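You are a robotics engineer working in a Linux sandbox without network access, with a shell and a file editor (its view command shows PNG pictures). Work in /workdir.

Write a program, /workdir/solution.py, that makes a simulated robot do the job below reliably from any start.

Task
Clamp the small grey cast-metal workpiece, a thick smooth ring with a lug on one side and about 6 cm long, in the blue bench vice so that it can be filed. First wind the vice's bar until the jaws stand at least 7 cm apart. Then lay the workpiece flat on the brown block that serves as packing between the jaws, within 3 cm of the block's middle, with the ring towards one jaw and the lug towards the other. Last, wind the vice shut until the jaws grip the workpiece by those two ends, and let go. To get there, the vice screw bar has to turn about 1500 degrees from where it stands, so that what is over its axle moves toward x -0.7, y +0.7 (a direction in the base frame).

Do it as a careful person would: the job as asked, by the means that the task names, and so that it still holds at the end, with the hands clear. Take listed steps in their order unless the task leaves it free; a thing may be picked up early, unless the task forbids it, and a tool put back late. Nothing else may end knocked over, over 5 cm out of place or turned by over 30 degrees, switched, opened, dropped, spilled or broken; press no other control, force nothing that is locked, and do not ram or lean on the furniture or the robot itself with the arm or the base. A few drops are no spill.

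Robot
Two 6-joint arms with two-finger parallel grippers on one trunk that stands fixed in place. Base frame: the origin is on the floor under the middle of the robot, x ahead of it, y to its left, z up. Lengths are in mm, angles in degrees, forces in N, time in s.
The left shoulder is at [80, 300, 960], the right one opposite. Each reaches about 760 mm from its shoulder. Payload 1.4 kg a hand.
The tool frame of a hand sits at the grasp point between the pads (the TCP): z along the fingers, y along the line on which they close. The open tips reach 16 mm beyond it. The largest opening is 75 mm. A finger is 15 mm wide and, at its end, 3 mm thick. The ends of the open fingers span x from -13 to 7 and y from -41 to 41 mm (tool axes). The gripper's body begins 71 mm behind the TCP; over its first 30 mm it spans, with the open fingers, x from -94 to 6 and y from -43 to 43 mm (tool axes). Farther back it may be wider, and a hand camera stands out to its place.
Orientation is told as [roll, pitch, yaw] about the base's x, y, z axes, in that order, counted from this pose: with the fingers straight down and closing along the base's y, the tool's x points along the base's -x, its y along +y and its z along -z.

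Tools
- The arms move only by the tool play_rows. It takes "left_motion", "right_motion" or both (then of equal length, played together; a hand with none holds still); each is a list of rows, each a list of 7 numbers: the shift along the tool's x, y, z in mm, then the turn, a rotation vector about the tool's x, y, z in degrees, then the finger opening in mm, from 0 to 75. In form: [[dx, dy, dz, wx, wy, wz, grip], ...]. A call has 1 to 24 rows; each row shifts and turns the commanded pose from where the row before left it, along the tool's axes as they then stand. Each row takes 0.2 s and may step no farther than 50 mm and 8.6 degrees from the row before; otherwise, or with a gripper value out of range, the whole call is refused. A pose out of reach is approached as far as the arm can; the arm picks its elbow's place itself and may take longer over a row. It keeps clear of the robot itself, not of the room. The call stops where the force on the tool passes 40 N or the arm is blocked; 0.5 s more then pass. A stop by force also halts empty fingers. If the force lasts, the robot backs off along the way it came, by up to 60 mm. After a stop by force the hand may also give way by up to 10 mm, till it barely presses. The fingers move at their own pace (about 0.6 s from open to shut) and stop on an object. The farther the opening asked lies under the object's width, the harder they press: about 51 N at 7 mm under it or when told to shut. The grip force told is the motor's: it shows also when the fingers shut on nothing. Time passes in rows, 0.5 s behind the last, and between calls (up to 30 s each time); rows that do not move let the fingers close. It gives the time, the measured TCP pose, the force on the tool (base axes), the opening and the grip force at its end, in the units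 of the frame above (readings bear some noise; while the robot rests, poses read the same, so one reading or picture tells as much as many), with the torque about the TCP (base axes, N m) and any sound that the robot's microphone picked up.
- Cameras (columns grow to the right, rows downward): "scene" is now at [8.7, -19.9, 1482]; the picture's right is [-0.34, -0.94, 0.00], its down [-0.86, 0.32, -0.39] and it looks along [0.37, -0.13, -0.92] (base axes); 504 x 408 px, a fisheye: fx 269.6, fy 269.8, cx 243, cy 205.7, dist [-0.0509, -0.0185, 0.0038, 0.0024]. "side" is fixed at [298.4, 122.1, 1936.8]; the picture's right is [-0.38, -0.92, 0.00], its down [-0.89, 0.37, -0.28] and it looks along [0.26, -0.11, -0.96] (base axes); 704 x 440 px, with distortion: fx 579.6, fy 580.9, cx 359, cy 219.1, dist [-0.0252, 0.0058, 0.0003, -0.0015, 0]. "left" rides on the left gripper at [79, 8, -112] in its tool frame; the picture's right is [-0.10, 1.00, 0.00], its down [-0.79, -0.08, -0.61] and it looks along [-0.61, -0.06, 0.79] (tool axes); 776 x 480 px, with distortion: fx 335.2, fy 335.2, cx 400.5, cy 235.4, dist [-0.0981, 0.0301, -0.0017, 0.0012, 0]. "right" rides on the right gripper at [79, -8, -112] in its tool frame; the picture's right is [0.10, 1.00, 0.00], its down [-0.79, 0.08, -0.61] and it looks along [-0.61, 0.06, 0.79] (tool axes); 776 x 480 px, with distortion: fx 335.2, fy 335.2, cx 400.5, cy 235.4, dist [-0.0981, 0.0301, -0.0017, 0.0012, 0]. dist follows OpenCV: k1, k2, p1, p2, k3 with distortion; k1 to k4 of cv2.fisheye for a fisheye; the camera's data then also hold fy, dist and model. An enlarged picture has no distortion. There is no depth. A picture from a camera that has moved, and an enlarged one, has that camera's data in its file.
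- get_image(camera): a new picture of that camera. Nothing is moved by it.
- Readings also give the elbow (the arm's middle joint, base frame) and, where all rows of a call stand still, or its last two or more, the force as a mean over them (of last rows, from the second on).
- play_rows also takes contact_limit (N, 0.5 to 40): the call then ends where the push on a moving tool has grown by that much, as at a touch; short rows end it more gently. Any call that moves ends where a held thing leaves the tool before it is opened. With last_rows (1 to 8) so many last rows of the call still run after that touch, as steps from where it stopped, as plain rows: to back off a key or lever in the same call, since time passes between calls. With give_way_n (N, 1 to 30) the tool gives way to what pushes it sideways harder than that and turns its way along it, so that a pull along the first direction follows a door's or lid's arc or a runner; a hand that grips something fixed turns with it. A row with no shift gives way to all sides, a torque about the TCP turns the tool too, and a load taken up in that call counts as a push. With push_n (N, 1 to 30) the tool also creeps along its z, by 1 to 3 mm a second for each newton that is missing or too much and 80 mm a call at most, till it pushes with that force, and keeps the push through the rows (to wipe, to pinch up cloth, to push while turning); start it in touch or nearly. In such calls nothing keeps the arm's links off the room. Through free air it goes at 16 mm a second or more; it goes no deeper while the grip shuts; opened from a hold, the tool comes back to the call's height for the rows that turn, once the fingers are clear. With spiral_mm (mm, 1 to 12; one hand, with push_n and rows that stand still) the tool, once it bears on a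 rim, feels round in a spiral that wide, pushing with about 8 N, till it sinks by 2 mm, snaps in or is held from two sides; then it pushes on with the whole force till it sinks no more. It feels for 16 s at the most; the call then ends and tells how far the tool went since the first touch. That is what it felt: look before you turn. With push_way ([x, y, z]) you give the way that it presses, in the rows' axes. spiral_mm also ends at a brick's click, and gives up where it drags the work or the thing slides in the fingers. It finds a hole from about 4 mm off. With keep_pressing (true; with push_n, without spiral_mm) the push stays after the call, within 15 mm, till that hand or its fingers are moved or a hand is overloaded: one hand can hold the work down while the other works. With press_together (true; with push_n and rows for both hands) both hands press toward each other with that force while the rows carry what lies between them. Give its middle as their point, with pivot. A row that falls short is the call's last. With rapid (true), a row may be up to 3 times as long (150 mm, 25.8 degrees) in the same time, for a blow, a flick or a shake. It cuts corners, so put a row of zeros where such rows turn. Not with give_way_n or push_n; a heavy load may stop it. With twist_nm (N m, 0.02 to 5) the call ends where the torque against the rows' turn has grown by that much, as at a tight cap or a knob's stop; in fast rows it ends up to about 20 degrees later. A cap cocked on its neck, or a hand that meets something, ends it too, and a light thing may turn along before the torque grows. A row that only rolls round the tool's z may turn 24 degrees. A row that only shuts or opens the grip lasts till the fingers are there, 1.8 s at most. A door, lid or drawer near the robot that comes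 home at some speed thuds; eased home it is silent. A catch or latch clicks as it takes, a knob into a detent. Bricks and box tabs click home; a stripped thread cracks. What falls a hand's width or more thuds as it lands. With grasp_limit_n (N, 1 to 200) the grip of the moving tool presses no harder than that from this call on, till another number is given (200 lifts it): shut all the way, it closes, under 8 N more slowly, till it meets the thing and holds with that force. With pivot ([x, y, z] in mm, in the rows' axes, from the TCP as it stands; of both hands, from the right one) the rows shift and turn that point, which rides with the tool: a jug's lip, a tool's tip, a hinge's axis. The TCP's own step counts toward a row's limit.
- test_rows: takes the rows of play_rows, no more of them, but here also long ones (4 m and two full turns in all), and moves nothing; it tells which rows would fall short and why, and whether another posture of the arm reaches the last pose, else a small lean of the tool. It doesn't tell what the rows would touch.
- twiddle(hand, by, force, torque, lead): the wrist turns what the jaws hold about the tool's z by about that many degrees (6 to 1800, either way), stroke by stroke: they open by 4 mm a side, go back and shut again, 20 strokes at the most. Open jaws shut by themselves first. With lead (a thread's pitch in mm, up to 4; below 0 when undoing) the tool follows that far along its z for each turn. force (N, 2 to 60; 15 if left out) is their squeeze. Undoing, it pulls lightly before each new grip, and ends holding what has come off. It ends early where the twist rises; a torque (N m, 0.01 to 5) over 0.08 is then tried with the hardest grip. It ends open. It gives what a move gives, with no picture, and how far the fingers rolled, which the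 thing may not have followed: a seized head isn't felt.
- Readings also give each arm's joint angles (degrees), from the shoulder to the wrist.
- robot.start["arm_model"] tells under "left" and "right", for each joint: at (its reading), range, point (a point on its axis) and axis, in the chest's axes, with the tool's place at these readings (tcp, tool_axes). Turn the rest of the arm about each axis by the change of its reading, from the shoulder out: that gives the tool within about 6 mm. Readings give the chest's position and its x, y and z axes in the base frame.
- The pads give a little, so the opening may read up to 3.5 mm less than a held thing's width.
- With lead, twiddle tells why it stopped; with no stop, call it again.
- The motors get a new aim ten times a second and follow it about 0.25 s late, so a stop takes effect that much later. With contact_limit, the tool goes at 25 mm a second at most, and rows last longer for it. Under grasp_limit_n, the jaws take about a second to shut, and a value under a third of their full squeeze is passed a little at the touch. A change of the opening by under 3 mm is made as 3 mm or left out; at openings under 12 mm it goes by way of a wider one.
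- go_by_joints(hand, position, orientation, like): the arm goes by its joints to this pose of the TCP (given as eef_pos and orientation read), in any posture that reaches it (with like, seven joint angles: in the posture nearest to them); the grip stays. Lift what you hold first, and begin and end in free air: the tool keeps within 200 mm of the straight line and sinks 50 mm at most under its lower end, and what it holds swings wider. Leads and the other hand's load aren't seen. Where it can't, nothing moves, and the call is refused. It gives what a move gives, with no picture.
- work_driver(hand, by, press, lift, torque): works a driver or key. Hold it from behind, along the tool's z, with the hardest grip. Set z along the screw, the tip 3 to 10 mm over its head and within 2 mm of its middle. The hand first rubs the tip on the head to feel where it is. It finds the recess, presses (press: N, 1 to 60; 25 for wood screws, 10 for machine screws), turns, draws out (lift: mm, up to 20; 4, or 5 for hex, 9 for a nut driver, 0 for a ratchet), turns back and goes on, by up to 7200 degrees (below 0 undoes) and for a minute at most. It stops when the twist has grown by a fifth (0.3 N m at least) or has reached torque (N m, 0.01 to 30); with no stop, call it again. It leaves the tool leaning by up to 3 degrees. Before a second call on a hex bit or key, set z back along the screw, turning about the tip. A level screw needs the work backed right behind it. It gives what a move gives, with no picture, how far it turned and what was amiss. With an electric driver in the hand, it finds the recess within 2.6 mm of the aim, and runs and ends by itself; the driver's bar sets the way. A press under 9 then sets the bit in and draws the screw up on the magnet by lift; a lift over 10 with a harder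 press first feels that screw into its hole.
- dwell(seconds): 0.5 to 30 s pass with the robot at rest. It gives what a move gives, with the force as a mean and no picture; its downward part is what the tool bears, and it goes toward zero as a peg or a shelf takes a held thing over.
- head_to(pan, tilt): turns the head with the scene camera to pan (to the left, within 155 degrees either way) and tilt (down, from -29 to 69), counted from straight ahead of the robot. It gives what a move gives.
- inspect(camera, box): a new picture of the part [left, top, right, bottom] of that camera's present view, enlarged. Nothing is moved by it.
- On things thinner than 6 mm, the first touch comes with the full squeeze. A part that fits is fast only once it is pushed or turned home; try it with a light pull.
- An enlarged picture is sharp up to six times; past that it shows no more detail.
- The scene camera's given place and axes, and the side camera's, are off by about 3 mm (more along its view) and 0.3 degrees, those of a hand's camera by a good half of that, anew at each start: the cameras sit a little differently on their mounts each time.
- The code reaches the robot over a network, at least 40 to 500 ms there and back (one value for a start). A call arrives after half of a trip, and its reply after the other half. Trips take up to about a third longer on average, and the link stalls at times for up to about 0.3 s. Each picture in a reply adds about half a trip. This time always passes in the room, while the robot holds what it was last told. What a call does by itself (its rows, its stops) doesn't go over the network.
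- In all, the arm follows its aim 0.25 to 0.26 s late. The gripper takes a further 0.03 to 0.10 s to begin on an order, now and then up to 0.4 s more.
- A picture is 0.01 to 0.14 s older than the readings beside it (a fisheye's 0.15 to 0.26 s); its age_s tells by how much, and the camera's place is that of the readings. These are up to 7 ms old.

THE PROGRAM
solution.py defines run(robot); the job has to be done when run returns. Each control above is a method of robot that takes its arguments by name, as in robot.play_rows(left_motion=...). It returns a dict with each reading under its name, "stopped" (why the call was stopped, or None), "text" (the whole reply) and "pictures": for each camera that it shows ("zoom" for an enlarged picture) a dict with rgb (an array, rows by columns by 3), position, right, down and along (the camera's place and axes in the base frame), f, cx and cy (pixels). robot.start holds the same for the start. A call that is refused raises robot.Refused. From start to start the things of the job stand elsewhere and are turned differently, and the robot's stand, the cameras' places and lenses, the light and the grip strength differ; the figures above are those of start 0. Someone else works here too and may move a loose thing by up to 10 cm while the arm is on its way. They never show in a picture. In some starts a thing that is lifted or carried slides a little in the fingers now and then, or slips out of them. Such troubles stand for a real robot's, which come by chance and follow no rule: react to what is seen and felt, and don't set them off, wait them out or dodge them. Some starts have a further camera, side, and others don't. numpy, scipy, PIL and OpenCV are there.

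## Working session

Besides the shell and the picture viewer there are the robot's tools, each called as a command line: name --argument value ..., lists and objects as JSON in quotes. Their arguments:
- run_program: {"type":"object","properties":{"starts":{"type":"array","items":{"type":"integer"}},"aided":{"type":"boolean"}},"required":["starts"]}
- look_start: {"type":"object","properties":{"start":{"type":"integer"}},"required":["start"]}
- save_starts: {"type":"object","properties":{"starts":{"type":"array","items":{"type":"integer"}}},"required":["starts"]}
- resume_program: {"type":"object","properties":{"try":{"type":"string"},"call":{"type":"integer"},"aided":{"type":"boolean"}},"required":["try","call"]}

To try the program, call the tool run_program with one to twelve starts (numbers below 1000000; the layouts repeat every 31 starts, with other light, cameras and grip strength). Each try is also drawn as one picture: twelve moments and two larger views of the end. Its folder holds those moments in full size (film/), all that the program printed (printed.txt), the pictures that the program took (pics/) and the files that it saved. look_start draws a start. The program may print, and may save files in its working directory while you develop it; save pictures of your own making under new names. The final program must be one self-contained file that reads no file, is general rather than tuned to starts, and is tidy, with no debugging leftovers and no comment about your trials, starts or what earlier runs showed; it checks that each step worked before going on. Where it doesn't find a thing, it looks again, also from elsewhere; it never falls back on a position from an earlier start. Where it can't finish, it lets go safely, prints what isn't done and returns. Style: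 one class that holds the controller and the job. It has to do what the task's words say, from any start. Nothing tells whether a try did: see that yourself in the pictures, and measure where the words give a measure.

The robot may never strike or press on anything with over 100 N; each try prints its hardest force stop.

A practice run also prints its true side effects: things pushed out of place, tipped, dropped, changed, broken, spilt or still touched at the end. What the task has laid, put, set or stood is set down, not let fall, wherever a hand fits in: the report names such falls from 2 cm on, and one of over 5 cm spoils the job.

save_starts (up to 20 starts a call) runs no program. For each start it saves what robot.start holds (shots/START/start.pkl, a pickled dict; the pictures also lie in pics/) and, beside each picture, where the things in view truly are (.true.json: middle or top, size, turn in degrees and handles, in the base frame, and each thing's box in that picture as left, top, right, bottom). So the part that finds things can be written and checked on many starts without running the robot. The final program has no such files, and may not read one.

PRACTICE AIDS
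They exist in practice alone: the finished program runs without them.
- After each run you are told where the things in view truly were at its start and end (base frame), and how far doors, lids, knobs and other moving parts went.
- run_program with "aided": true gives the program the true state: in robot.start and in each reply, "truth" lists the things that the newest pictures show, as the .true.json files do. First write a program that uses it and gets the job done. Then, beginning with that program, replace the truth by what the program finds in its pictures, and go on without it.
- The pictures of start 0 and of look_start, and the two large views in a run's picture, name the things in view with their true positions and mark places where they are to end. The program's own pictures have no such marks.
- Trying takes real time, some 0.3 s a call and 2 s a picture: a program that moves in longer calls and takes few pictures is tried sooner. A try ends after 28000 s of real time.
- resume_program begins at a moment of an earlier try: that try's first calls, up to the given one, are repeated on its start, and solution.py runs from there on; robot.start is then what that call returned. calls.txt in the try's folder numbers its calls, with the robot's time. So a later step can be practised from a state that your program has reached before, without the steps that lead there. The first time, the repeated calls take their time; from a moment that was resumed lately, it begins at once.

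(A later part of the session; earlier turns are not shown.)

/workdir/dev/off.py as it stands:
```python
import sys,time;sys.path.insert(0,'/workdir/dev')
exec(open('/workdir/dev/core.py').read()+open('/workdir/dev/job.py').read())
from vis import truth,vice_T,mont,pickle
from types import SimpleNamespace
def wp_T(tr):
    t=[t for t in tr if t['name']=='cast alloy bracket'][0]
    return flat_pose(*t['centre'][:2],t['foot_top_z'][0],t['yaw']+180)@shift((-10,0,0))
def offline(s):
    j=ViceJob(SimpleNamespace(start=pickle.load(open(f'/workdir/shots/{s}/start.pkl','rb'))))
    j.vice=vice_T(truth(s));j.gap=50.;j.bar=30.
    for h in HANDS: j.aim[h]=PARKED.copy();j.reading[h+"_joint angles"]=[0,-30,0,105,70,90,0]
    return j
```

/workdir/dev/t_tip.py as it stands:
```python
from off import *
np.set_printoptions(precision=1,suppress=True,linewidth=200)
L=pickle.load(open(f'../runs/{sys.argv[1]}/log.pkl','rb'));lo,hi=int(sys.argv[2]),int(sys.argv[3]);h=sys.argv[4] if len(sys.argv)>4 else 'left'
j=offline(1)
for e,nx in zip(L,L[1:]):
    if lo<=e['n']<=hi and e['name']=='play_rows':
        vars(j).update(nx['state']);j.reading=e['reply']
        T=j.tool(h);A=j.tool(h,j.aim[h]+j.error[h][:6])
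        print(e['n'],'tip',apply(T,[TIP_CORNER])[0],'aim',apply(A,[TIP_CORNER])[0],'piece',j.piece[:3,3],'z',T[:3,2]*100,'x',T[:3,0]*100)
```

```bash
cd /workdir; wc dev/core.py dev/job.py; cat dev/job.py
```

```text
  739  4542 36297 dev/core.py
  786  5002 46090 dev/job.py
 1525  9544 82387 total


# --------------------------------------------------------------------------------------- job

class ViceJob:
    """The controller and the job."""

    def __init__(self, robot):
        self.robot = robot
        self.reading = robot.start
        chest = np.array(robot.start["chest position"])
        self.mount = {hand: chest + (60.0, -300.0 * MIRROR[hand], 0.0) for hand in HANDS}
        self.aim = {hand: self.read_joints(hand) for hand in HANDS}
        self.wish = dict(self.aim)
        self.adrift = set(HANDS)  # the arms whose commanded pose is known only roughly
        self.lag = {hand: np.zeros(6) for hand in HANDS}
        self.held = {hand: None for hand in HANDS}
        self.opening = {hand: OPEN for hand in HANDS}
        self.home = {hand: PARKED.copy() for hand in HANDS}
        # What the readings miss: an offset for each joint and a shift of the arm's mount.
        self.error = {hand: np.zeros(9) for hand in HANDS}
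        self.doubt = {hand: variances(0.6, 0.9, 1.8, 3.5, 2, 3, 5, 5, 4.5) for hand in HANDS}
        self.sighted_at = {hand: PARKED for hand in HANDS}
        self.scene = None
        self.vice = np.eye(4)
        self.scene_to_vice = np.eye(4)
        self.gap = 0.0
        self.bar = 0.0
        self.crank, self.finger, self.depth = None, 0.0, 0.0
        self.piece, self.taken_from = None, None
        self.laid, self.clamped = False, False
        self.clutter, self.stages = None, []

    # ---------------------------------------------------------------------------- the arms

    def read_joints(self, hand):
        angles = np.array(self.reading[hand + "_joint angles"])[[0, 1, 3, 4, 5, 6]] - (0, 0, 0, 0, 90, 0)
        return angles * (MIRROR[hand], 1, 1, 1, MIRROR[hand], MIRROR[hand])

    def joints(self, hand):
        return self.read_joints(hand) + self.error[hand][:6]

    def target(self, hand):
        """The true joints at which the arm was last told to be."""
        return self.wish[hand] + self.error[hand][:6]

    def mount_pose(self, hand):
        return inverse(self.vice) @ shift(self.mount[hand] + self.error[hand][6:])

    def tool(self, hand, joints=None):
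        return self.mount_pose(hand) @ forward(self.joints(hand) if joints is None else joints)

    def solve(self, hand, poses):
        return backward(inverse(self.mount_pose(hand)) @ poses)

    def softness(self, hand, joints):
        """The degrees that each joint gives for each newton of push along each of the vice's axes."""
        nudged = self.tool(hand, joints[..., None, :] + np.degrees(1e-4) * np.eye(6))[..., :3, 3]
        levers = (nudged - self.tool(hand, joints)[..., None, :3, 3]) / 1e-4 / 1000.0
        return np.degrees(levers / STIFFNESS[:, None])

    def push(self, hand):
        """The force that the tool exerts, as the joints' giving tells it."""
        giving = self.aim[hand] - self.read_joints(hand)
        return np.linalg.lstsq(self.softness(hand, self.joints(hand)), giving, rcond=None)[0]

    def room_in_joints(self, hand, joints):
        return np.minimum(joint_room(joints), joint_room(joints - self.error[hand][:6]) + 2.0)

    def move(self, hand, path, speed=40.0, opening=None, rest=0):
        """Go through these true joint postures at no more than speed mm a row."""
        if opening is not None:
            self.opening[hand] = float(opening)
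        wishes = np.atleast_2d(path) - self.error[hand][:6]
        aims = np.clip(backward(displaced(forward(wishes), self.lag[hand])), JOINT_LOW, JOINT_HIGH)
        aims = self.paced(np.vstack([self.aim[hand], aims]), speed)
        self.wish[hand] = wishes[-1]
        aims = np.vstack([aims] + [aims[-1]] * rest)
        poses = forward(aims)
        steps = six_of(inverse(poses[:-1]) @ poses[1:])
        for first in range(0, len(steps), 24):
            rows = [[*step.tolist(), self.opening[hand]] for step in steps[first:first + 24]]
            self.reading = self.robot.play_rows(**{hand + "_motion": rows})
            self.aim[hand] = aims[first + len(rows)]
            short = re.search(r"row (\d+): ([^;]*); short by", self.reading["text"])
            if self.reading["stopped"] or short:
                self.aim[hand] = self.wish[hand] = self.read_joints(hand)
                self.lag[hand] = np.zeros(6)
                self.adrift.add(hand)
                raise RuntimeError(self.reading["stopped"] or short[2])

    @staticmethod
    def paced(postures, speed):
        """The same path in even steps, each of which fits into one row."""
        fine = np.vstack([postures[:1]] + [np.linspace(start, end, int(np.abs(end - start).max()) + 2)[1:]
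                                           for start, end in zip(postures, postures[1:])])
        poses = forward(fine)
        steps = six_of(inverse(poses[:-1]) @ poses[1:])
        effort = np.max([np.linalg.norm(steps[:, :3], axis=1) / speed, np.linalg.norm(steps[:, 3:], axis=1) / 8.0,
                         np.abs(np.diff(fine, axis=0)).max(1) / 8.0], axis=0)
        spent = np.concatenate([[0.0], np.cumsum(effort + 1e-9)])
        marks = np.linspace(0.0, spent[-1], int(spent[-1]) + 2)
        return np.stack([np.interp(marks, spent, joint) for joint in fine.T], axis=1)

    def slide(self, hand, pose, speed=15.0):
        """Take the tool straight to this pose in the vice frame."""
        self.move(hand, self.solve(hand, straight(self.tool(hand, self.target(hand)), pose)), speed)

    def approach(self, hand, pose, parts=(0.45, 0.75), tolerance=2.0, tries=4):
        """Slide to this pose in stages, leading the soft arm by as much as it last trailed; gives the miss in mm."""
        start, goal = self.tool(hand), self.tool(hand, self.solve(hand, pose))
        for number, part in enumerate([*parts] + [1.0] * tries):
            self.lag[hand] = difference(forward(self.aim[hand]), forward(self.read_joints(hand)))
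            self.wish[hand] = self.read_joints(hand)
            self.slide(hand, displaced(start, part * difference(pose, start)), 9.0)
            miss = np.linalg.norm(difference(goal, self.tool(hand)) * (1, 1, 1, 2, 2, 2))
            if number >= len(parts) and miss < tolerance or number > len(parts) and miss > BLOCKED:
                break
        return miss

    def raised(self, hand, poses, height):
        """These poses swung up by the shoulder alone, which is never out of reach."""
        joints = self.solve(hand, poses)
        angle = np.degrees(height / np.linalg.norm(forward(joints)[..., :3, 3], axis=-1))
        return self.tool(hand, joints - np.multiply.outer(angle, np.eye(6)[1]))

    def set_opening(self, hand, opening):
        self.move(hand, self.target(hand), opening=opening, rest=1)

    def surroundings(self, hand):
        """All that a travelling hand keeps away from, with room for low things on the bench and tall ones beside it."""
        swept = cylinder(BAR_HALF + 3, -6, 6, count=12)[:, ::-1] + hub_at(self.gap)
        blocks = [corners((BENCH_EDGE, 900), (-190, 1500), (-900, 25)), swept,
                  corners((60, 900), (-1000, -190), (-900, 135)), corners((330, 900), (-1000, 1500), (0, 320))]
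        return vice_pieces(self.gap) + [solid(points, "wood", "room") for points in blocks] + self.robot_parts(hand)

    def trunk(self):
        height = self.mount["left"][2]
        blocks = [corners((-120, 166), (-380, 380), (0, height - 100)), corners((-120, 10), (-60, 60), (0, height + 600))]
        return placed([solid(points, "steel", "robot") for points in blocks], inverse(self.vice))

    def robot_parts(self, hand):
        """The trunk, and a box round the other arm."""
        middles, radii = self.body_balls(OTHER[hand], self.joints(OTHER[hand]), self.opening[OTHER[hand]])
        along_arm = self.mount_pose(OTHER[hand]) @ frame(turn_about(2, self.joints(OTHER[hand])[0]))
        middles, radii = apply(inverse(along_arm), middles), radii[:, None] + 15.0
        box = corners(*zip((middles - radii).min(0), (middles + radii).max(0)))
        return self.trunk() + [solid(apply(along_arm, box), "steel", "robot")]

    def body_balls(self, hand, joints, opening):
        """Middles in the vice frame and radii of balls that make up the hand and the forearm."""
        balls = hand_balls(hand, opening)
        if self.held[hand] is not None:
            load = np.c_[apply(self.held[hand], WORKPIECE_BALLS[:, :3]), WORKPIECE_BALLS[:, 3]]
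            balls = np.vstack([hand_balls(hand, 2 * RING_RADIUS), load])
        elbow, wrist, _ = arm_points(joints)
        arm = np.stack([elbow + part * (wrist - elbow) for part in (0.0, 0.25, 0.5, 0.75, 1.0)], axis=-2)
        middles = np.concatenate([apply(forward(joints), balls[:, :3]), arm], axis=-2)
        return apply(self.mount_pose(hand), middles), np.concatenate([balls[:, 3], np.full(5, 42.0)])

    def clearance(self, hand, joints, opening, pieces):
        middles, radii = self.body_balls(hand, joints, opening)
        return (np.minimum(distance_to(pieces, middles), self.from_clutter(middles)) - radii).min(-1)

    def from_clutter(self, points):
        """The distance of each point from the loose things on the bench."""
        if self.clutter is None:
            return np.full(points.shape[:-1], 1e3)
        corner, step, distances = self.clutter
        cells = np.clip(((points[..., :2] - corner) / step).round().astype(int), 0, len(distances) - 1)
        aside, above = distances[cells[..., 1], cells[..., 0]], points[..., 2] - CLUTTER_HEIGHT
        return np.where(aside > 0, np.hypot(aside, np.maximum(above, 0.0)), above)

    def route(self, hand, goal):
        """The shortest clear way through the joints to this posture, over raised and folded postures if need be."""
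        pieces, opening = self.surroundings(hand), self.opening[hand]
        stops = [self.target(hand), goal]
        for end in stops[:2]:
            stops += [end - (0, up, 0, 0, 0, 0) for up in (8, 20, 35)] + [np.append(end[0], PARKED[1:])]
            stops += [self.solve(hand, self.tool(hand, end) @ shift((0.0, 0.0, -back))) for back in (40, 90)]
            raised = [shift(up * UP) @ self.tool(hand, end) for up in (50, 110)]
            stops += [self.solve(hand, pose @ shift((0.0, 0.0, -back))) for pose in raised for back in (0, 40)]
        stops = stops[:2] + [stop for stop in stops[2:] if joint_room(stop) > 0]
        ends = np.array(stops[:2])
        room_at_ends = self.clearance(hand, ends, opening, pieces)

        def crowding(leg):
            from_ends = np.linalg.norm(forward(leg)[:, None, :3, 3] - forward(ends)[:, :3, 3], axis=2)
            needed = np.minimum((room_at_ends - 3.0 + 0.15 * from_ends).min(1), 30.0)
            return max((needed - self.clearance(hand, leg, opening, pieces)).max(), 0.0)

        queue, done = [(0.0, True, [0])], set()
        while True:
            cost, checked, way = heapq.heappop(queue)
            if way[-1] in done:
                continue
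            if not checked:
                penalty = 100.0 * crowding(np.linspace(stops[way[-2]], stops[way[-1]], 24))
                heapq.heappush(queue, (cost + penalty, True, way))
            elif way[-1] == 1:
                if cost > 2000.0:
                    raise RuntimeError(f"the {hand} arm has no clear way")
                return np.array([stops[stop] for stop in way[1:]])
            else:
                done.add(way[-1])
                for stop in set(range(len(stops))) - done:
                    length = np.abs(stops[stop] - stops[way[-1]]).max() + 3.0
                    heapq.heappush(queue, (cost + length, False, way + [stop]))

    def travel(self, hand, goal, speed=45.0):
        """Go to this posture by a clear way."""
        way = self.route(hand, goal)
        self.lag[hand] = np.zeros(6)
        self.move(hand, way, speed)

    def park(self, hand):
        self.travel(hand, self.home[hand])
        if hand in self.adrift:
            self.anchor(hand)

    def anchor(self, hand):
        """Rows are only steps, so command the present aim outright to make it exact again."""
        pose = shift(self.mount[hand]) @ forward(self.aim[hand])
        angles = Rotation.from_matrix(pose[:3, :3] @ turn_about(1, 180.0)).as_euler("xyz", degrees=True)
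        self.reading = self.robot.go_by_joints(hand=hand, position=pose[:3, 3].tolist(), orientation=angles.tolist(),
                                               like=list(self.reading[hand + "_joint angles"]))
        self.adrift.discard(hand)

    def fold_arms(self):
        """From the start: shut the fingers, draw back, then go up and out of the scene camera's way."""
        for hand in HANDS:
            start, self.home[hand][0] = self.tool(hand), self.joints(hand)[0]
            outward = (start[:3, 3] - self.mount[hand]) * (1.0, 1.0, 0.0)
            back = -unit(outward) * np.clip(np.linalg.norm(outward) - 230.0, 0.0, 70.0)
            poses = np.array([shift(back + 10.0 * UP) @ start, shift(back + 110.0 * UP) @ start])
            self.set_opening(hand, 0.0)
            self.move(hand, np.vstack([self.solve(hand, poses), self.home[hand]]))
            self.anchor(hand)

    # ------------------------------------------------------------------------------- looking

    def turn_head(self, pan, tilt):
        self.reading = self.robot.head_to(pan=float(pan), tilt=float(np.clip(tilt, 0.0, 68.0)))
        self.scene = view_of(self.robot.get_image(camera="scene")["pictures"]["scene"])

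    def enlarge(self, pixel, half):
        """An enlarged view about this pixel of the scene camera, with the arms marked as hiding what is behind them."""
        size = np.array(self.scene["hidden"].shape[::-1])
        pixel = np.clip(pixel, half, size - half - 1)
        box = [int(value) for value in (*(pixel - half), *(pixel + half))]
        view = view_of(self.robot.inspect(camera="scene", box=box)["pictures"]["zoom"])
        back = inverse(camera_pose(view)) @ self.vice
        for hand in HANDS:
            middles, radii = self.body_balls(hand, self.joints(hand), self.opening[hand])
            hulls = [apply(self.tool(hand), hull) for hull in hand_hulls(self.opening[hand])]
            hulls += [middle + radius * np.vstack([circle(1.0, 8), np.eye(3), -np.eye(3)])
                      for middle, radius in zip(middles, radii) if radius > 0]
            hide(view, [apply(back, hull) for hull in hulls], 0.008)
        return view

    def look_at(self, point, half):
        """An enlarged view of what lies within half mm of this point, and the camera's pose in the vice frame."""
        local = apply(inverse(self.scene_to_vice @ camera_pose(self.scene)), [point])[0]
        pixels = np.clip(self.scene["f"] * half / np.linalg.norm(local), len(self.scene["hidden"][0]) / 12, 150)
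        view = self.enlarge(project(self.scene, local), pixels)
        return view, self.scene_to_vice @ camera_pose(view)

    def adopt_vice(self, view, camera, gap):
        self.scene_to_vice, self.gap = camera @ inverse(camera_pose(view)), gap
< truncated lines 273-536 >
...ce; it is clamped once a fresh push no longer turns the bar."""
        gap, bar = self.gap, self.bar
        blocked = self.wind((GRIPPED - 6.0 - gap) * DEGREES_PER_MM)
        still = abs(self.gap - gap) < 1.0 and abs(wrap(self.bar - bar, 180.0)) < 15.0
        self.clamped = blocked and still and abs(self.gap - GRIPPED) < 3.0
        self.laid = self.gap > GRIPPED - 3.0

    # ------------------------------------------------------------- planning the workpiece's moves

    def pose_costs(self, hand, poses, opening):
        """For each tool pose, how tight it is for the joints, the reach and the things about; endless if it won't do."""
        joints = self.solve(hand, poses)
        costs, possible = np.full(joints.shape[:-1], np.inf), self.room_in_joints(hand, joints) > 0.1
        joints = joints[possible]
        slack = (UPPER_ARM + FOREARM) * (1.0 - np.cos(np.radians(joints[:, 2] - ELBOW_STRAIGHT) / 2))
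        room = joint_room(joints + (0, 0, 1, 0, 0, 0) * np.maximum(90.0 - joints[:, 2:3], 0.0))
        clear = self.clearance(hand, joints, opening, self.fixtures() + self.robot_parts(hand))
        tightness = 8.0 * np.exp(-slack / 7.0) + 8.0 * np.exp(-room / 5.0) + 20.0 * np.exp(-np.maximum(clear, 0) / 3.0)
        costs[possible] = np.where(clear > 2.5, tightness, np.inf)
        return costs

    def station_table(self, place, offset=0.0, lifts=LIFTS):
        """For each hand, azimuth and tilt: the cost of pinching the ring at this place, and the fingertips' lift."""
        azimuths, tilts = np.meshgrid(AZIMUTHS + offset, TILTS, indexing="ij")
        costs = np.full((len(lifts), len(HANDS), *tilts.shape), np.inf)
        parts = np.array([0.2, 0.5, 1.0])[:, None]
        for (level, lift), (side, hand) in itertools.product(enumerate(lifts), enumerate(HANDS)):
            poses = pinch_pose(place, azimuths, tilts, lift)
            cost = self.pose_costs(hand, poses, AJAR) + (lift / 4.5) ** 2.5 + np.abs(tilts - 30.0) / 25.0
            cells = np.isfinite(cost)
            poses = poses[cells]
            cost[cells] += 0.4 * self.pose_costs(hand, shift(parts[..., None] * drawn_back(poses)) @ poses, AJAR).max(0)
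            cost[cells] += 0.4 * self.pose_costs(hand, self.raised(hand, poses, parts * CARRY), 36.0).max(0)
            costs[level, side] = cost
        return costs.min(0), np.array(lifts)[costs.argmin(0)]

    def lying_costs(self, place):
        """For each yaw, how tightly the workpiece would lie at this place."""
        points = apply(frame(turn_about(2, AZIMUTHS), place + 7.0 * UP), WORKPIECE_POINTS)
        walls = [piece for piece in vice_pieces(self.gap) if piece["part"] != "block"]
        room = np.minimum(distance_to(walls, points), self.from_clutter(points)).min(1)
        brink = 0.0 if place[2] else 0.2 * max(BENCH_EDGE + 70.0 - place[0], 0.0)
        return np.where(room > 4.5, brink + 10.0 * np.exp(-np.maximum(room, 0) / 4.0), np.inf)

    def plan_move(self):
        """The first pick and put of the cheapest series that leaves the workpiece along the screw on the block.

        Also gives that series' cost, and the cost onward from each free place on the bench at the present yaw.
        """
        offset = (LUG_END + EAR_END) / 2
        on_block = [(np.array([-self.gap / 2 - sense * offset, y, BLOCK_TOP]), (1 - sense) * len(AZIMUTHS) // 4)
                    for y in (0.0, 14.0, -14.0) for sense in (1, -1)]
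        places = [place for place, _ in on_block] + self.stages
        picks = [self.station_table(place) for place in places]
        puts = [self.station_table(place, lifts=(*LIFTS, HIGH_LIFT)) for place, _ in on_block] + picks[len(on_block):]
        yaw = heading(self.piece[:3, 0])
        here = self.station_table(self.piece[:3, 3], yaw)
        # Axes: place, hand, the workpiece's yaw, the hand's azimuth from that yaw, tilt.
        steps = np.arange(len(AZIMUTHS))
        taking, leaving = (np.array([table[0] for table in tables])[:, :, (steps[:, None] + steps) % len(steps)]
                           for tables in (picks, puts))
        skew = np.abs(wrap(AZIMUTHS, 180.0))[:, None]
        pinching = 10.0 + np.where(skew < 51.0, np.maximum(skew - 25.0, 0.0) ** 2 / 90.0, np.inf)
        tipping = np.abs(TILTS[:, None] - TILTS)
        tipping = np.where(tipping < 14.0, 0.25 * tipping, np.inf)
        lying = np.array([self.lying_costs(place) for place in places])
        onward = np.full(lying.shape, np.inf)
        for number, (place, goal) in enumerate(on_block):
            onward[number, goal] = 0.1 * abs(place[1]) + 1.5 * (goal > 0)
        for _ in range(5):
            putting = leaving + (lying + onward)[:, None, :, None, None]
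            carrying = pinching + (putting.min((0, 2))[..., None, :] + tipping).min(-1)
            onward = np.minimum(onward, (taking + carrying[:, None]).min((1, 3, 4)))
        totals = here[0] + carrying
        side, turned, lean = first = np.unravel_index(totals.argmin(), totals.shape)
        choices = putting[:, side, :, turned] + tipping[lean]
        number, laid, put_lean = np.unravel_index(choices.argmin(), choices.shape)
        second = (side, (laid + turned) % len(steps), put_lean)
        pick = Station(HANDS[side], self.piece[:3, 3], yaw + AZIMUTHS[turned], TILTS[lean], here[1][first])
        put = Station(HANDS[side], places[number], AZIMUTHS[second[1]], TILTS[put_lean], puts[number][1][second])
        alike = np.minimum(lying + onward, HOPELESS)[len(on_block):, np.abs(wrap(AZIMUTHS - yaw)) < 20.0]
        return pick, put, AZIMUTHS[laid], totals.min(), alike.mean(1)

    def plan_drag(self, stage_costs):
        """Hand, hooking pose, its slope and the way for drawing the ring to a place from which it is easily pinched."""
        place, best = self.piece[:3, 3], (np.inf,)
        hand = min(HANDS, key=lambda hand: np.linalg.norm(place - self.mount_pose(hand)[:3, 3]))
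        outward = heading(place - self.mount_pose(hand)[:3, 3])
        aside, tilts, rolls = corners(range(-40, 41, 4), range(30, 75, 2), range(-90, 91, 15)).T
        poses, slopes = hook_pose(place, outward + aside, tilts, rolls)
        costs = 0.3 * self.pose_costs(hand, poses, 0.0) - 4.0 * np.sqrt(np.clip(slopes, 0.0, 45.0)) + np.abs(aside) / 20.0
        hooks = [hook for hook in np.argsort(costs)[:30] if np.isfinite(costs[hook])]
        for hook, (stage, onward) in itertools.product(hooks, zip(self.stages, stage_costs)):
            way = np.linspace(0.0, 1.0, 12)[:, None] * (stage - place) * (1, 1, 0)
            balls = apply(self.piece, WORKPIECE_BALLS[:, :3]) + way[:, None]
            room = np.minimum(distance_to(vice_pieces(self.gap), balls), self.from_clutter(balls)) - WORKPIECE_BALLS[:, 3]
            passing = self.clearance(hand, self.solve(hand, shift(way) @ poses[hook]), 0.0, [])
            free = (room > np.minimum(room[0], 5.0) - 1.0).all(1) & (passing > min(passing[0], 11.0) - 1.0)
            way = way[np.cumprod(free & np.isfinite(self.pose_costs(hand, shift(way) @ poses[hook], 0.0))) > 0]
            askew = wrap(heading(place - stage) - outward - aside[hook]) / (20.0 + slopes[hook])
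            cost = costs[hook] + onward + 0.5 * np.linalg.norm(stage - place - way[-1]) + 5.0 * askew**2
            if onward < HOPELESS and np.linalg.norm(way[-1]) > 20.0 and cost < best[0]:
                best = (cost, hand, poses[hook], slopes[hook], way)
        if np.isinf(best[0]) or place[2] > RING_HEIGHT:
            raise RuntimeError("the workpiece or its place on the block is out of reach")
        return best[1:]

    # ------------------------------------------------------------------------ moving the workpiece

    def drag(self, hand, pose, slope, way):
        """Set the shut fingertips into the ring's hole, lean on its rim and draw it along the bench."""
        self.set_opening(hand, 0.0)
        self.travel(hand, self.solve(hand, shift(40.0 * UP - 70.0 * unit(pose[:3, 2] * (1, 1, 0))) @ pose))
        place = self.piece[:3, 3]
        for look in range(4):
            seen = self.sight_workpiece(hand)[:3, 3]
            pose, place = shift(seen - place) @ pose, seen
            over = self.raised(hand, pose, 24.0)
            if look == 3 or np.linalg.norm(difference(over, self.tool(hand))[:2]) < 3.0:
                break
            self.approach(hand, over, () if look else (0.45, 0.75), 3.0, 2)
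        joints = self.solve(hand, shift(way) @ pose)
        press = self.softness(hand, joints) @ UP * np.interp(slope, (5.0, 30.0), (-3.5, -1.5))
        self.move(hand, joints[0], 5.0)
        self.lag[hand][2] -= np.clip(difference(self.tool(hand), pose)[2], 0.0, 15.0)
        self.move(hand, joints[0] + press[0], 5.0, rest=2)
        self.move(hand, joints + press, 7.0)
        self.move(hand, joints[-1], 9.0)
        self.lag[hand] = np.zeros(6)
        self.slide(hand, self.raised(hand, self.tool(hand), CARRY), 9.0)
        self.piece = shift(way[-1]) @ self.piece

    def pick_up(self, station):
        hand = station.hand
        pose = pinch_pose(*station[1:])
        self.opening[hand] = AJAR
        self.travel(hand, self.solve(hand, shift(drawn_back(pose)) @ pose))
        seen = self.sight_workpiece(hand)
        if np.linalg.norm(seen[:3, 3] - self.piece[:3, 3]) > 12.0:
            raise RuntimeError("the workpiece has been moved")
        pose = pinch_pose(seen[:3, 3], *station[2:])
        if self.approach(hand, pose) > BLOCKED:
            raise RuntimeError("the fingers did not get round the ring")
        held = inverse(self.tool(hand)) @ seen
        self.set_opening(hand, 0.0)
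        if not 28.0 < self.reading[hand + "_finger_gap"] < 42.0:
            self.set_opening(hand, AJAR)
            raise RuntimeError("the fingers did not shut on the ring")
        self.held[hand] = shift((0.0, -held[1, 3], 0.0)) @ held
        self.taken_from = (station, heading(seen[:3, 0]))
        self.lag[hand] = np.zeros(6)
        self.slide(hand, self.raised(hand, pose, CARRY), 9.0)

    def setting_pose(self, station, yaw):
        """The tool's pose that sets the workpiece, as it sits in the fingers, on the station's place at this yaw."""
        pose, held = pinch_pose(*station[1:]), self.held[station.hand]
        pose = frame(turn_about(2, yaw - heading((pose @ held)[:3, 0]))) @ pose
        ring = apply(pose @ held, [UP * RING_HEIGHT / 2])[0]
        lowest = min(apply(pose @ held, WORKPIECE_POINTS)[:, 2].min() - 0.6,
                     apply(pose, [TIP_CORNER])[0, 2] - station.lift + 1.0)
        return shift(station.place - (*ring[:2], lowest)) @ pose

    def put_down(self, station, yaw):
        hand, pose = station.hand, self.setting_pose(station, yaw)
        self.travel(hand, self.solve(hand, self.raised(hand, pose, CARRY)), 25.0)
        self.sight_vice(hand)
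        if self.reading[hand + "_finger_gap"] < 20.0:
            raise RuntimeError("the workpiece has slipped out of the fingers")
        self.approach(hand, self.raised(hand, pose, 0.85 * CARRY), (), 3.0, 3)
        if self.approach(hand, pose, (0.35, 0.65), tries=1) > 16.0 and station is not self.taken_from[0]:
            self.slide(hand, self.raised(hand, pose, CARRY))
            raise RuntimeError("the workpiece did not go down onto its place")
        laid = self.tool(hand) @ self.held[hand]
        self.held[hand] = None
        self.set_opening(hand, AJAR)
        self.piece = flat_pose(*apply(laid, [UP * RING_HEIGHT / 2])[0, :2], station.place[2], heading(laid[:3, 0]))
        self.slide(hand, shift(drawn_back(pose)) @ pose, 9.0)

    def is_laid(self, askew):
        """Whether the workpiece lies on the block, near its middle and within this angle of the screw."""
        middle = apply(self.piece, [((LUG_END + EAR_END) / 2, 0.0, 0.0)])[0]
        off = middle - (BLOCK_FROM_JAW - self.gap, 0.0, BLOCK_TOP)
        return np.linalg.norm(off) < 27.0 and abs(off[2]) < 6.0 and abs(wrap(heading(self.piece[:3, 0]), 180.0)) < askew

    def move_workpiece(self):
        """Bring the workpiece one move nearer to lying on the block."""
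        self.find_workpiece()
        self.laid = self.is_laid(10.0)
        if not self.laid:
            self.survey_bench()
            pick, put, yaw, cost, stage_costs = self.plan_move()
            if cost > 40.0 and self.is_laid(18.0):
                self.laid = True
            elif np.isfinite(cost):
                self.pick_up(pick)
                self.put_down(put, yaw)
            else:
                self.drag(*self.plan_drag(stage_costs))

    # ----------------------------------------------------------------------------- the whole job

    def withdraw(self):
        """Set down what a hand still holds, and bring both arms back to rest."""
        for hand in HANDS:
            if self.held[hand] is not None and self.reading[hand + "_finger_gap"] > 20.0:
                self.put_down(*self.taken_from)
            self.held[hand] = None
            if np.abs(self.target(hand) - self.home[hand]).max() > 10.0:
                if self.clearance(hand, self.joints(hand), self.opening[hand], self.fixtures()) < 12.0:
                    self.slide(hand, shift(drawn_back(self.tool(hand))) @ self.tool(hand), 9.0)
                self.park(hand)

    def next_step(self):
        """What has to be done next, as words and as a method."""
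        if self.crank is None:
            return "finding the vice", self.get_ready
        if self.laid:
            return "winding the vice shut", self.shut_vice
        if self.gap < WIDE - 3.0:
            return "winding the vice open", self.open_vice
        return "laying the workpiece on the block", self.move_workpiece

    def get_ready(self):
        self.find_vice()
        hand, rotation = self.plan_crank()
        postures = self.solve(hand, self.crank_poses(rotation, AZIMUTHS, WIDE, CRANK_STANDOFF))
        self.swing_clear(OTHER[hand], self.body_balls(hand, postures, 0.0)[0].reshape(-1, 3), 150.0)
        self.crank = hand, rotation

    def attempt(self, words, step):
        try:
            step()
        except (RuntimeError, self.robot.Refused) as trouble:
            print(f"Trouble while {words}: {trouble}")
            return False
        return True

    def run(self):
        self.attempt("folding the arms", self.fold_arms)
        for _ in range(MOST_STEPS):
            went_well = self.attempt(*self.next_step())
            at_rest = any(self.attempt("drawing the hands back", self.withdraw) for _ in range(4))
            if self.clamped or not at_rest:
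                break
            if self.crank and not went_well:
                self.attempt("looking at the vice", self.measure_vice)
        if not self.clamped:
            print(f"Not done: {self.next_step()[0]}, and what comes after it.")
        else:
            print("The workpiece is clamped in the vice." if at_rest else "Not done: taking the hands away.")


def run(robot):
    ViceJob(robot).run()
```

```bash
cd /workdir; sed -n 270,540p dev/job.py
```

```text
        seen = inverse(self.scene_to_vice)
        self.vice = flat_pose(*apply(seen, [(0, 0, 70)])[0] - (0, 0, 70), heading(seen[:3, 0]))

    def find_vice(self):
        for pan, tilt in ((8, 45), (35, 40), (-25, 40), (8, 25), (70, 45), (-60, 45)):
            self.turn_head(pan, tilt)
            for pixel in vice_candidates(self.scene):
                view = self.enlarge(pixel, 0.22 * self.scene["f"])
                camera, gap, found = search_vice(view)
                if found > 0.62:
                    self.adopt_vice(view, camera, gap)
                    sight = apply(self.vice, [(60.0, 110.0, 40.0)])[0] - self.scene["position"]
                    self.turn_head(heading(sight), np.degrees(np.arcsin(-unit(sight)[2])))
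                    self.clear_the_view()
                    view, camera = self.look_at((0.0, 0.0, 65.0), 150.0)
                    fits = [fit_vice(view, camera, gap + wider, None, True) for wider in (-5.0, 0.0, 5.0)]
                    camera, gap, found = max(fits, key=lambda fit: fit[2])
                    if found > 0.62:
                        self.adopt_vice(view, camera, gap)
                        self.bar = find_bar(view, camera, gap)[0]
                        return
        raise RuntimeError("the vice was not found")

    def swing_clear(self, hand, points, margin):
        """Swing this parked arm outward till it keeps the margin from the hull of these points."""
        homes = self.home[hand] + np.outer(np.arange(0, 81, 10), (-MIRROR[hand], 0, 0, 0, 0, 0))
        homes = homes[np.abs(homes[:, 0]) <= max(80, abs(homes[0, 0]))]
        free = np.minimum(self.clearance(hand, homes, AJAR, [solid(points, "wood", "room")]), margin)
        if free.argmax() > 0:
            self.home[hand] = homes[free.argmax()]
            self.park(hand)

    def clear_the_view(self):
        """Have the parked arms hide neither the vice nor the bench beside it."""
        eye = apply(inverse(self.vice), [self.scene["position"]])
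        cone = np.vstack([eye, corners((0, 350), (-100, 400), (0,)), corners((-170,), (-90, 90), (-30, 130))])
        for hand in HANDS:
            self.swing_clear(hand, cone, 10.0)

    def measure_vice(self):
        """Look at the jaws' opening and the bar's angle again."""
        view, camera = self.look_at((-15.0, 0.0, 65.0), 150.0)
        fits = [fit_vice(view, camera, gap, None, False) for gap in np.arange(35.0, 84.0, 3.0)]
        camera, gap, found = max(fits, key=lambda fit: fit[2])
        if found < 0.5:
            raise RuntimeError("the vice's opening could not be measured")
        self.gap, self.bar = gap, find_bar(view, camera, gap)[0]

    def hand_view(self, hand):
        """A picture of the hand's camera with the fingers marked, and the camera's pose in the tool frame."""
        view = view_of(self.robot.get_image(camera=hand)["pictures"][hand])
        rotation = Rotation.from_euler("xyz", self.reading[hand + "_orientation"], degrees=True).as_matrix()
        on_tool = inverse(frame(rotation @ turn_about(1, 180.0), self.reading[hand + "_eef_pos"])) @ camera_pose(view)
        hide(view, [apply(inverse(on_tool), hull) for hull in hand_hulls(self.reading[hand + "_finger_gap"])], 0.03)
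        return view, on_tool

    def camera_model(self, hand, on_tool):
        """The hand camera's pose in the vice frame, and how it moves with each of the arm's errors."""
        def pose(error):
            mount = inverse(self.vice) @ shift(self.mount[hand] + error[6:])
            return mount @ forward(self.read_joints(hand) + error[:6]) @ on_tool
        camera = pose(self.error[hand])
        slope = [six_of(inverse(camera) @ pose(self.error[hand] + 0.01 * axis)) / 0.01 for axis in np.eye(9)]
        return camera, np.array(slope).T

    def correct_errors(self, hand, slope, miss, information, looseness):
        """Kalman step on the arm's errors, given a measured miss, the information on it and the landmark's own doubt."""
        information = np.linalg.solve(np.eye(6) + information @ looseness, information)
        self.doubt[hand] = np.linalg.inv(np.linalg.inv(self.doubt[hand]) + slope.T @ information @ slope)
        self.error[hand] = self.error[hand] + self.doubt[hand] @ slope.T @ information @ miss

    def sight_vice(self, hand):
        """Take a picture with the hand's camera and learn from the vice in it where the hand truly is."""
        view, on_tool = self.hand_view(hand)
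        moved = min(np.linalg.norm(self.read_joints(hand) - self.sighted_at[hand]) / 60.0, 1.0)
        self.doubt[hand] = self.doubt[hand] + moved * variances(0.15, 0.3, 0.5, 1.2, 0.8, 0.6, 1.5, 1.5, 1.5)
        self.sighted_at[hand] = self.read_joints(hand)
        camera, slope = self.camera_model(hand, on_tool)
        masked = dict(view, hidden=view["hidden"].copy())
        if self.held[hand] is not None:
            hide(masked, [apply(inverse(on_tool) @ self.held[hand], WORKPIECE_POINTS)], 0.03)
        seen, information, found = fit_hand_camera(masked, camera, slope @ self.doubt[hand] @ slope.T, self.fixtures())
        if found > 0.55:
            self.correct_errors(hand, slope, six_of(inverse(camera) @ seen), information,
                                variances(0.5, 0.5, 0.5, 0.1, 0.1, 0.1))
        return view, on_tool

    def fixtures(self):
        return vice_pieces(self.gap, self.bar) + BENCH

    def sight_workpiece(self, hand):
        """Where the workpiece lies as this hand sees it; it serves as a landmark for the arm's errors, too."""
        view, on_tool = self.sight_vice(hand)
        camera, slope = self.camera_model(hand, on_tool)
        slope = -lever_matrix(inverse(self.piece) @ camera) @ slope
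        looseness = variances(2.5, 2.5, 1.0, 0.3, 0.3, 1.5)
        spread = slope @ self.doubt[hand] @ slope.T + looseness
        reach = min(3.0 * np.sqrt(spread[:3, :3].trace() / 3) + 4.0, 36.0)
        seen = track_workpiece(view, camera, self.piece, reach, spread, self.fixtures())
        if seen.ring < 0.6:
            raise RuntimeError("the workpiece is not where it was seen")
        self.correct_errors(hand, slope, six_of(inverse(self.piece) @ seen.pose), seen.information, looseness)
        pose = self.tool(hand) @ on_tool @ inverse(camera) @ seen.pose
        middle = apply(pose, [UP * RING_HEIGHT / 2])[0]
        return flat_pose(*middle - UP * RING_HEIGHT / 2, heading(pose[:3, 0]))

    def peek(self, place):
        """A hand camera's view of this place with the camera's pose in the vice frame, or None if no hand gets there."""
        azimuths, tilts = np.meshgrid(AZIMUTHS, TILTS)
        poses = pinch_pose(place, azimuths, tilts, 0.0)
        poses = shift(2.0 * drawn_back(poses)) @ poses
        costs = np.array([self.pose_costs(hand, poses, 0.0) + tilts / 5.0 for hand in HANDS])
        if np.isinf(costs.min()):
            return None
        side, *cell = np.unravel_index(costs.argmin(), costs.shape)
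        hand = HANDS[side]
        self.travel(hand, self.solve(hand, poses[tuple(cell)]))
        view, on_tool = self.sight_vice(hand)
        camera = self.tool(hand) @ on_tool
        self.park(hand)
        return view, camera

    def find_workpiece(self):
        """Look for the workpiece where it last was, then all over the bench and on the block, then with the hands."""
        places = [np.array([x, y, 0.0]) for x in (90.0, 280.0) for y in (-130.0, 180.0, 370.0, 560.0)]
        places.append(np.array([-self.gap / 2, 0.0, BLOCK_TOP]))
        last = np.array([60.0, 120.0, 0.0]) if self.piece is None else self.piece[:3, 3]
        places.sort(key=lambda place: np.linalg.norm(place - last))
        for close, place in itertools.product((False, True), places):
            look = self.peek(place) if close else self.look_at(place + 10.0 * UP, 125.0)
            seen = self.spot_workpiece(*look, place) if look else None
            if seen and seen.ring > 0.65 and seen.lug > 0.33:
                self.piece = seen.pose
                return
        raise RuntimeError("the workpiece was not found")

    def spot_workpiece(self, view, camera, place):
        candidates = ring_candidates(view, camera, place, 55.0 if place[2] else 150.0, place[2], 3)
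        return best_of([search_workpiece(view, camera, ring, self.fixtures()) for ring in candidates], shift(place))

    def survey_bench(self):
        """Map the other loose things, which differ from the wood in tint, and choose free places to set the workpiece on."""
        middle, half, step = np.array([130.0, 200.0]), 380.0, 2.0
        view, camera = self.look_at((*middle, 0.0), 300.0)
        back = inverse(camera)
        hide(view, [apply(back, piece["points"]) for piece in vice_pieces(self.gap, self.bar)], 0.008)
        open_to_view = top_view(view, camera, middle, half, step, 8.0)[2]
        hide(view, [apply(back @ self.piece, WORKPIECE_POINTS)], 0.005)
        layers, points, visible = top_view(view, camera, middle, half, step, 8.0)
        on_bench = distance_to(BENCH, points - 40.0 * UP) < -6.0
        tint = cv2.GaussianBlur(layers[..., 0], (0, 0), 1.0)
        tint -= np.median(tint[visible & on_bench])
        taken = ((tint > 0.028) | (tint < -0.055)) & visible & on_bench
        taken = cv2.morphologyEx(taken.astype(np.uint8), cv2.MORPH_OPEN, np.ones((3, 3), np.uint8))
        self.clutter = (middle - half, step, step * cv2.distanceTransform(1 - taken, cv2.DIST_L2, 5))
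        free = (open_to_view & on_bench & (taken == 0)).astype(np.uint8)
        room = np.minimum(step * cv2.distanceTransform(free, cv2.DIST_L2, 5), distance_to(vice_pieces(self.gap), points))
        reach = np.min([np.linalg.norm(points - self.mount_pose(hand)[:3, 3], axis=-1) for hand in HANDS], axis=0)
        badness = np.maximum(reach, 560.0) + 0.3 * np.linalg.norm(points, axis=-1) + np.maximum(62.0 - room, 0.0)
        badness[room < 28.0] = np.inf
        self.stages = []
        while len(self.stages) < 16 and np.isfinite(badness.min()):
            self.stages.append(points.reshape(-1, 3)[badness.argmin()] * (1.0, 1.0, 0.0))
            badness[np.linalg.norm(points - self.stages[-1], axis=-1) < 24.0] = np.inf

    # ------------------------------------------------------------------------------- winding

    def crank_poses(self, rotation, angles, gaps, back=0.0):
        """Tool poses with the shut fingertips through the bar's plane, at these angles about the screw."""
        angles, gaps = np.broadcast_arrays(np.atleast_1d(angles), gaps)
        spot = hub_at(0.0) + np.outer(gaps + back - self.depth, (-1.0, 0.0, 0.0)) + CRANK_RADIUS * spoke(angles)
        return frame(rotation, spot - rotation @ CRANK_POINT)

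    def plan_crank(self):
        """The hand, and its fixed turn in the vice frame, that goes round the screw with the most room."""
        angles, gaps = corners(np.arange(0, 360, 30), (48.0, 80.0)).T
        trunk, best = self.trunk(), (0.0, None, None)
        for hand, azimuth, tilt, roll in itertools.product(HANDS, range(-30, 31, 10), range(60, 101, 10), range(-90, 91, 15)):
            rotation = hand_turn(azimuth, tilt, roll)
            poses = self.crank_poses(rotation, angles, gaps)
            joints = self.solve(hand, np.vstack([poses, self.crank_poses(rotation, angles, gaps, CRANK_STANDOFF)]))
            score = min(joint_room(joints).min() / 12.0, joint_room(joints - (0, 0, 15, 0, 0, 0)).min() / 5.0,
                        (90.0 - np.abs(joints[:, 4]).max()) / 25.0, 1.2)
            if score > best[0]:
                middles, radii = self.body_balls(hand, joints[:len(poses)], 0.0)
                shank = np.linalg.norm(middles[0] - apply(poses[0], [CRANK_POINT]), axis=1) > 42.0
                before_bar = hub_at(0.0)[0] - gaps[:, None] - middles[..., 0] - radii
                room = min((distance_to(vice_pieces(0.0)[len(FIXED_HALF):], middles + np.outer(gaps, (1, 0, 0))[:, None])
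                            - radii).min(), (distance_to(BENCH, middles) - radii).min(), before_bar[:, shank].min(),
                           self.clearance(hand, joints, 0.0, trunk).min())
                score = min(score, room / 10.0) + (rotation[0] @ FINGER_AXIS - 1.0)
                if score > best[0]:
                    best = (score, hand, rotation)
        if best[1] is None:
            raise RuntimeError("neither hand can go round the vice's screw")
        return best[1:]

    def reach_for_bar(self):
        """Put the shut fingertips through the bar's plane, midway between its two arms."""
        hand, rotation = self.crank
        in_view = np.degrees(np.arctan2(*rotation[1:, 0]))
        self.finger = in_view + wrap(self.bar + 90.0 - in_view, 180.0)
        self.bar = self.finger + 90.0
        self.set_opening(hand, 0.0)
        for angle in sorted((in_view - 50.0, in_view + 50.0), key=lambda angle: -abs(angle - self.finger)):
            self.travel(hand, self.solve(hand, self.crank_poses(rotation, angle, self.gap, CRANK_STANDOFF)[0]))
            self.sight_vice(hand)
        stand = self.crank_poses(rotation, self.finger, self.gap, CRANK_STANDOFF)[0]
        self.approach(hand, stand, (), 3.0)
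        self.slide(hand, self.crank_poses(rotation, self.finger, self.gap)[0])

    def bar_and_gap(self, finger):
        """Where the bar and the jaw stand once the fingertips have come round to this angle."""
        bar = np.clip(self.bar, finger + CRANK_LEAD, finger + 180.0 - CRANK_LEAD)
        return bar, self.gap + (bar - self.bar) / DEGREES_PER_MM

    def push_bar(self, by, twist):
        """Take the fingertips round the screw, leaning on the bar with this twist (N m); gives the twist felt."""
        hand, rotation = self.crank
        angles = self.finger + np.linspace(0.0, by, int(abs(by) / 5) + 2)[1:]
        joints = self.solve(hand, self.crank_poses(rotation, angles, self.bar_and_gap(angles)[1]))
        force = 1000.0 / CRANK_RADIUS * (twist * spoke(angles + 90.0) + 0.6 * abs(twist) * (spoke(angles) + (1, 0, 0)))
        self.lag[hand] = np.zeros(6)
        self.move(hand, joints + np.einsum("njk,nk->nj", self.softness(hand, joints), force), 22.0)
        spot = apply(self.tool(hand), [CRANK_POINT])[0] - hub_at(self.gap)
        self.finger = angles[-1] + wrap(np.degrees(np.arctan2(spot[1], spot[2])) - angles[-1])
        self.bar, self.gap = self.bar_and_gap(self.finger)
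        return np.cross(self.push(hand), spot)[0] / 1000.0

    def wind(self, by):
        """Turn the bar by this much or till it won't go on, and measure the vice again; tells whether it was blocked."""
        hand, rotation = self.crank
        self.reach_for_bar()
        sense, goal, twist, blocked = np.sign(by), self.bar + by, 0.0, False
        for stroke in range(int(abs(by) / 25) + 10):
            gently = stroke in (1, 2) or (sense < 0 and self.gap < GRIPPED + 4.0)
            step = min(32.0 if gently else 100.0, sense * (goal - self.bar)) if stroke else 90.0 - CRANK_LEAD
            if blocked or step < 6.0:
                break
            before = self.finger
            felt = sense * self.push_bar(sense * step, sense * twist)
            short = step - sense * (self.finger - before)
            hard = twist == MOST_TWIST or np.linalg.norm(self.reading[hand + "_ft_force"]) > 25.0
            blocked = short > 55.0 or (hard and short > 0.7 * step)
            twist = np.clip(twist + 0.5 * (felt - twist), 0.0, MOST_TWIST)
        self.push_bar(0.0, 0.0)
        self.push_bar(0.5 * (self.bar - 90.0 - self.finger), 0.0)
        self.slide(hand, self.crank_poses(rotation, self.finger, self.gap, CRANK_STANDOFF)[0])
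        self.park(hand)
        expected = self.gap
        self.measure_vice()
        if blocked and abs(self.gap - GRIPPED) > 3.0:
            self.depth = max(self.depth - 3.0, -9.0)
        elif sense * (expected - self.gap) > 2.5:
            self.depth = min(self.depth + 3.0, 9.0)
        return blocked

    def open_vice(self):
        """Wind the jaws well apart and leave the bar level, out of the hands' way."""
        by = (WIDE - self.gap) * DEGREES_PER_MM
        self.wind(by - wrap(self.bar + by - 90.0, 180.0))

    def shut_vice(self):
        """Wind the jaws onto the workpiece; it is clamped once a fresh push no longer turns the bar."""
        gap, bar = self.gap, self.bar
        blocked = self.wind((GRIPPED - 6.0 - gap) * DEGREES_PER_MM)
        still = abs(self.gap - gap) < 1.0 and abs(wrap(self.bar - bar, 180.0)) < 15.0
        self.clamped = blocked and still and abs(self.gap - GRIPPED) < 3.0
        self.laid = self.gap > GRIPPED - 3.0

    # ------------------------------------------------------------- planning the workpiece's moves
```

```bash
cd /workdir; ls runs/022_start98; sed -n 95,125p runs/022_start98/calls.txt | cut -c1-200; cd dev; export OMP_NUM_THREADS=1; python t_tip.py ../runs/022_start98 95 122 left 2>&1 | tail -40
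```

```text
calls.txt
film
film.png
log.pkl
pics
printed.txt
solution.py
trace.txt
95 127.1 s get_image
96 128.9 s play_rows
97 130.2 s play_rows
98 131.6 s play_rows
99 131.7 s get_image
100 133.7 s play_rows
101 137.0 s play_rows
102 138.3 s play_rows
103 140.2 s play_rows
104 142.4 s play_rows
105 145.9 s play_rows
106 146.1 s inspect
107 148.4 s inspect
108 153.8 s play_rows
109 157.0 s play_rows
110 157.2 s get_image
111 158.9 s play_rows
112 160.2 s play_rows
113 161.5 s play_rows
114 162.6 s play_rows
115 162.8 s get_image
116 164.6 s play_rows
117 168.3 s play_rows
118 170.2 s play_rows
119 172.1 s play_rows
120 174.1 s play_rows
121 177.6 s play_rows
122 177.8 s inspect
123 180.1 s inspect
124 182.3 s inspect
125 185.5 s inspect
96 tip [137.5 207.2  60.8] aim [137.3 209.3  54. ] piece [176.4 209.2   0. ] z [ 95.8  -6.3 -27.9] x [-13.3 -96.2 -23.9]
97 tip [156.3 207.5  50.3] aim [155.8 211.2  42.2] piece [176.4 209.2   0. ] z [ 95.7  -6.  -28.3] x [-13.1 -96.2 -24.1]
98 tip [173.9 207.4  44.5] aim [172.6 211.9  37. ] piece [176.4 209.2   0. ] z [ 95.8  -6.2 -28.1] x [-13.5 -95.9 -24.8]
100 tip [174.  208.   18.3] aim [173.1 212.8  12.8] piece [176.4 209.2   0. ] z [ 94.7  -5.7 -31.5] x [-14.  -95.8 -24.9]
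101 tip [174.2 209.1  15.9] aim [158.4 215.9 -41.1] piece [176.4 209.2   0. ] z [ 94.5  -5.6 -32.2] x [-14.3 -95.7 -25.2]
102 tip [157.3 210.2  16. ] aim [137.5 214.8 -39.5] piece [176.4 209.2   0. ] z [ 95.1  -5.5 -30.5] x [-13.7 -95.8 -25.2]
103 tip [156.6 208.9  17.5] aim [152.9 211.5  12.8] piece [176.4 209.2   0. ] z [ 95.3  -5.8 -29.7] x [-13.5 -95.9 -24.8]
104 tip [158.6 208.5  46.9] aim [160.  208.3  67.1] piece [156.3 207.9   0. ] z [ 96.3  -5.9 -26.2] x [-12.5 -96.2 -24.4]
105 tip [-366.8  365.7  204.7] aim [-370.3  367.   204. ] piece [156.3 207.9   0. ] z [ 58.2   0.6 -81.3] x [-81.3  -1.  -58.3]
108 tip [-367.2  365.8  204.5] aim [-370.3  367.   204. ] piece [171.5 210.7   0. ] z [ 58.2   0.5 -81.3] x [-81.3  -0.9 -58.3]
109 tip [ 98.6 204.9  57.1] aim [ 99.7 203.6  60. ] piece [171.5 210.7   0. ] z [ 93.3   6.8 -35.3] x [-11.6 -87.2 -47.5]
111 tip [132.4 202.8  60.5] aim [132.8 205.6  54.8] piece [171.5 210.7   0. ] z [ 94.7   7.2 -31.3] x [ -8.6 -88.2 -46.4]
112 tip [154.  206.5  49.2] aim [153.4 210.4  41.8] piece [171.5 210.7   0. ] z [ 94.6   7.5 -31.4] x [ -8.4 -88.2 -46.4]
113 tip [170.1 207.2  34.1] aim [170.2 211.9  36.5] piece [171.5 210.7   0. ] z [ 94.    7.1 -33.4] x [ -9.9 -87.9 -46.6]
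114 tip [171.  208.8  33.9] aim [170.9 212.8  46.3] piece [171.5 210.7   0. ] z [ 94.2   6.8 -32.8] x [ -9.9 -87.8 -46.8]
116 tip [171.1 208.1  28.7] aim [170.  214.1  22.4] piece [171.5 210.7   0. ] z [ 94.2   6.4 -33. ] x [-10.4 -87.7 -46.8]
117 tip [171.8 209.8  12.6] aim [154.  217.6 -38.4] piece [171.5 210.7   0. ] z [ 94.2   6.8 -33. ] x [-10.2 -87.6 -47.2]
118 tip [139.6 215.6   5.6] aim [119.8 212.4 -35.8] piece [171.5 210.7   0. ] z [ 93.2   8.9 -35.1] x [ -8.5 -88.8 -45.2]
119 tip [140.8 214.3  11.3] aim [136.7 208.4  14. ] piece [171.5 210.7   0. ] z [ 93.9   8.6 -33.3] x [ -8.4 -88.2 -46.3]
120 tip [142.3 211.3  39.1] aim [144.6 213.5  60.8] piece [137.8 205.    0. ] z [ 94.9   8.1 -30.5] x [ -7.2 -88.6 -45.8]
121 tip [-366.7  365.7  203.7] aim [-370.4  367.6  204. ] piece [137.8 205.    0. ] z [ 58.3   0.6 -81.3] x [-81.3  -1.  -58.3]
```

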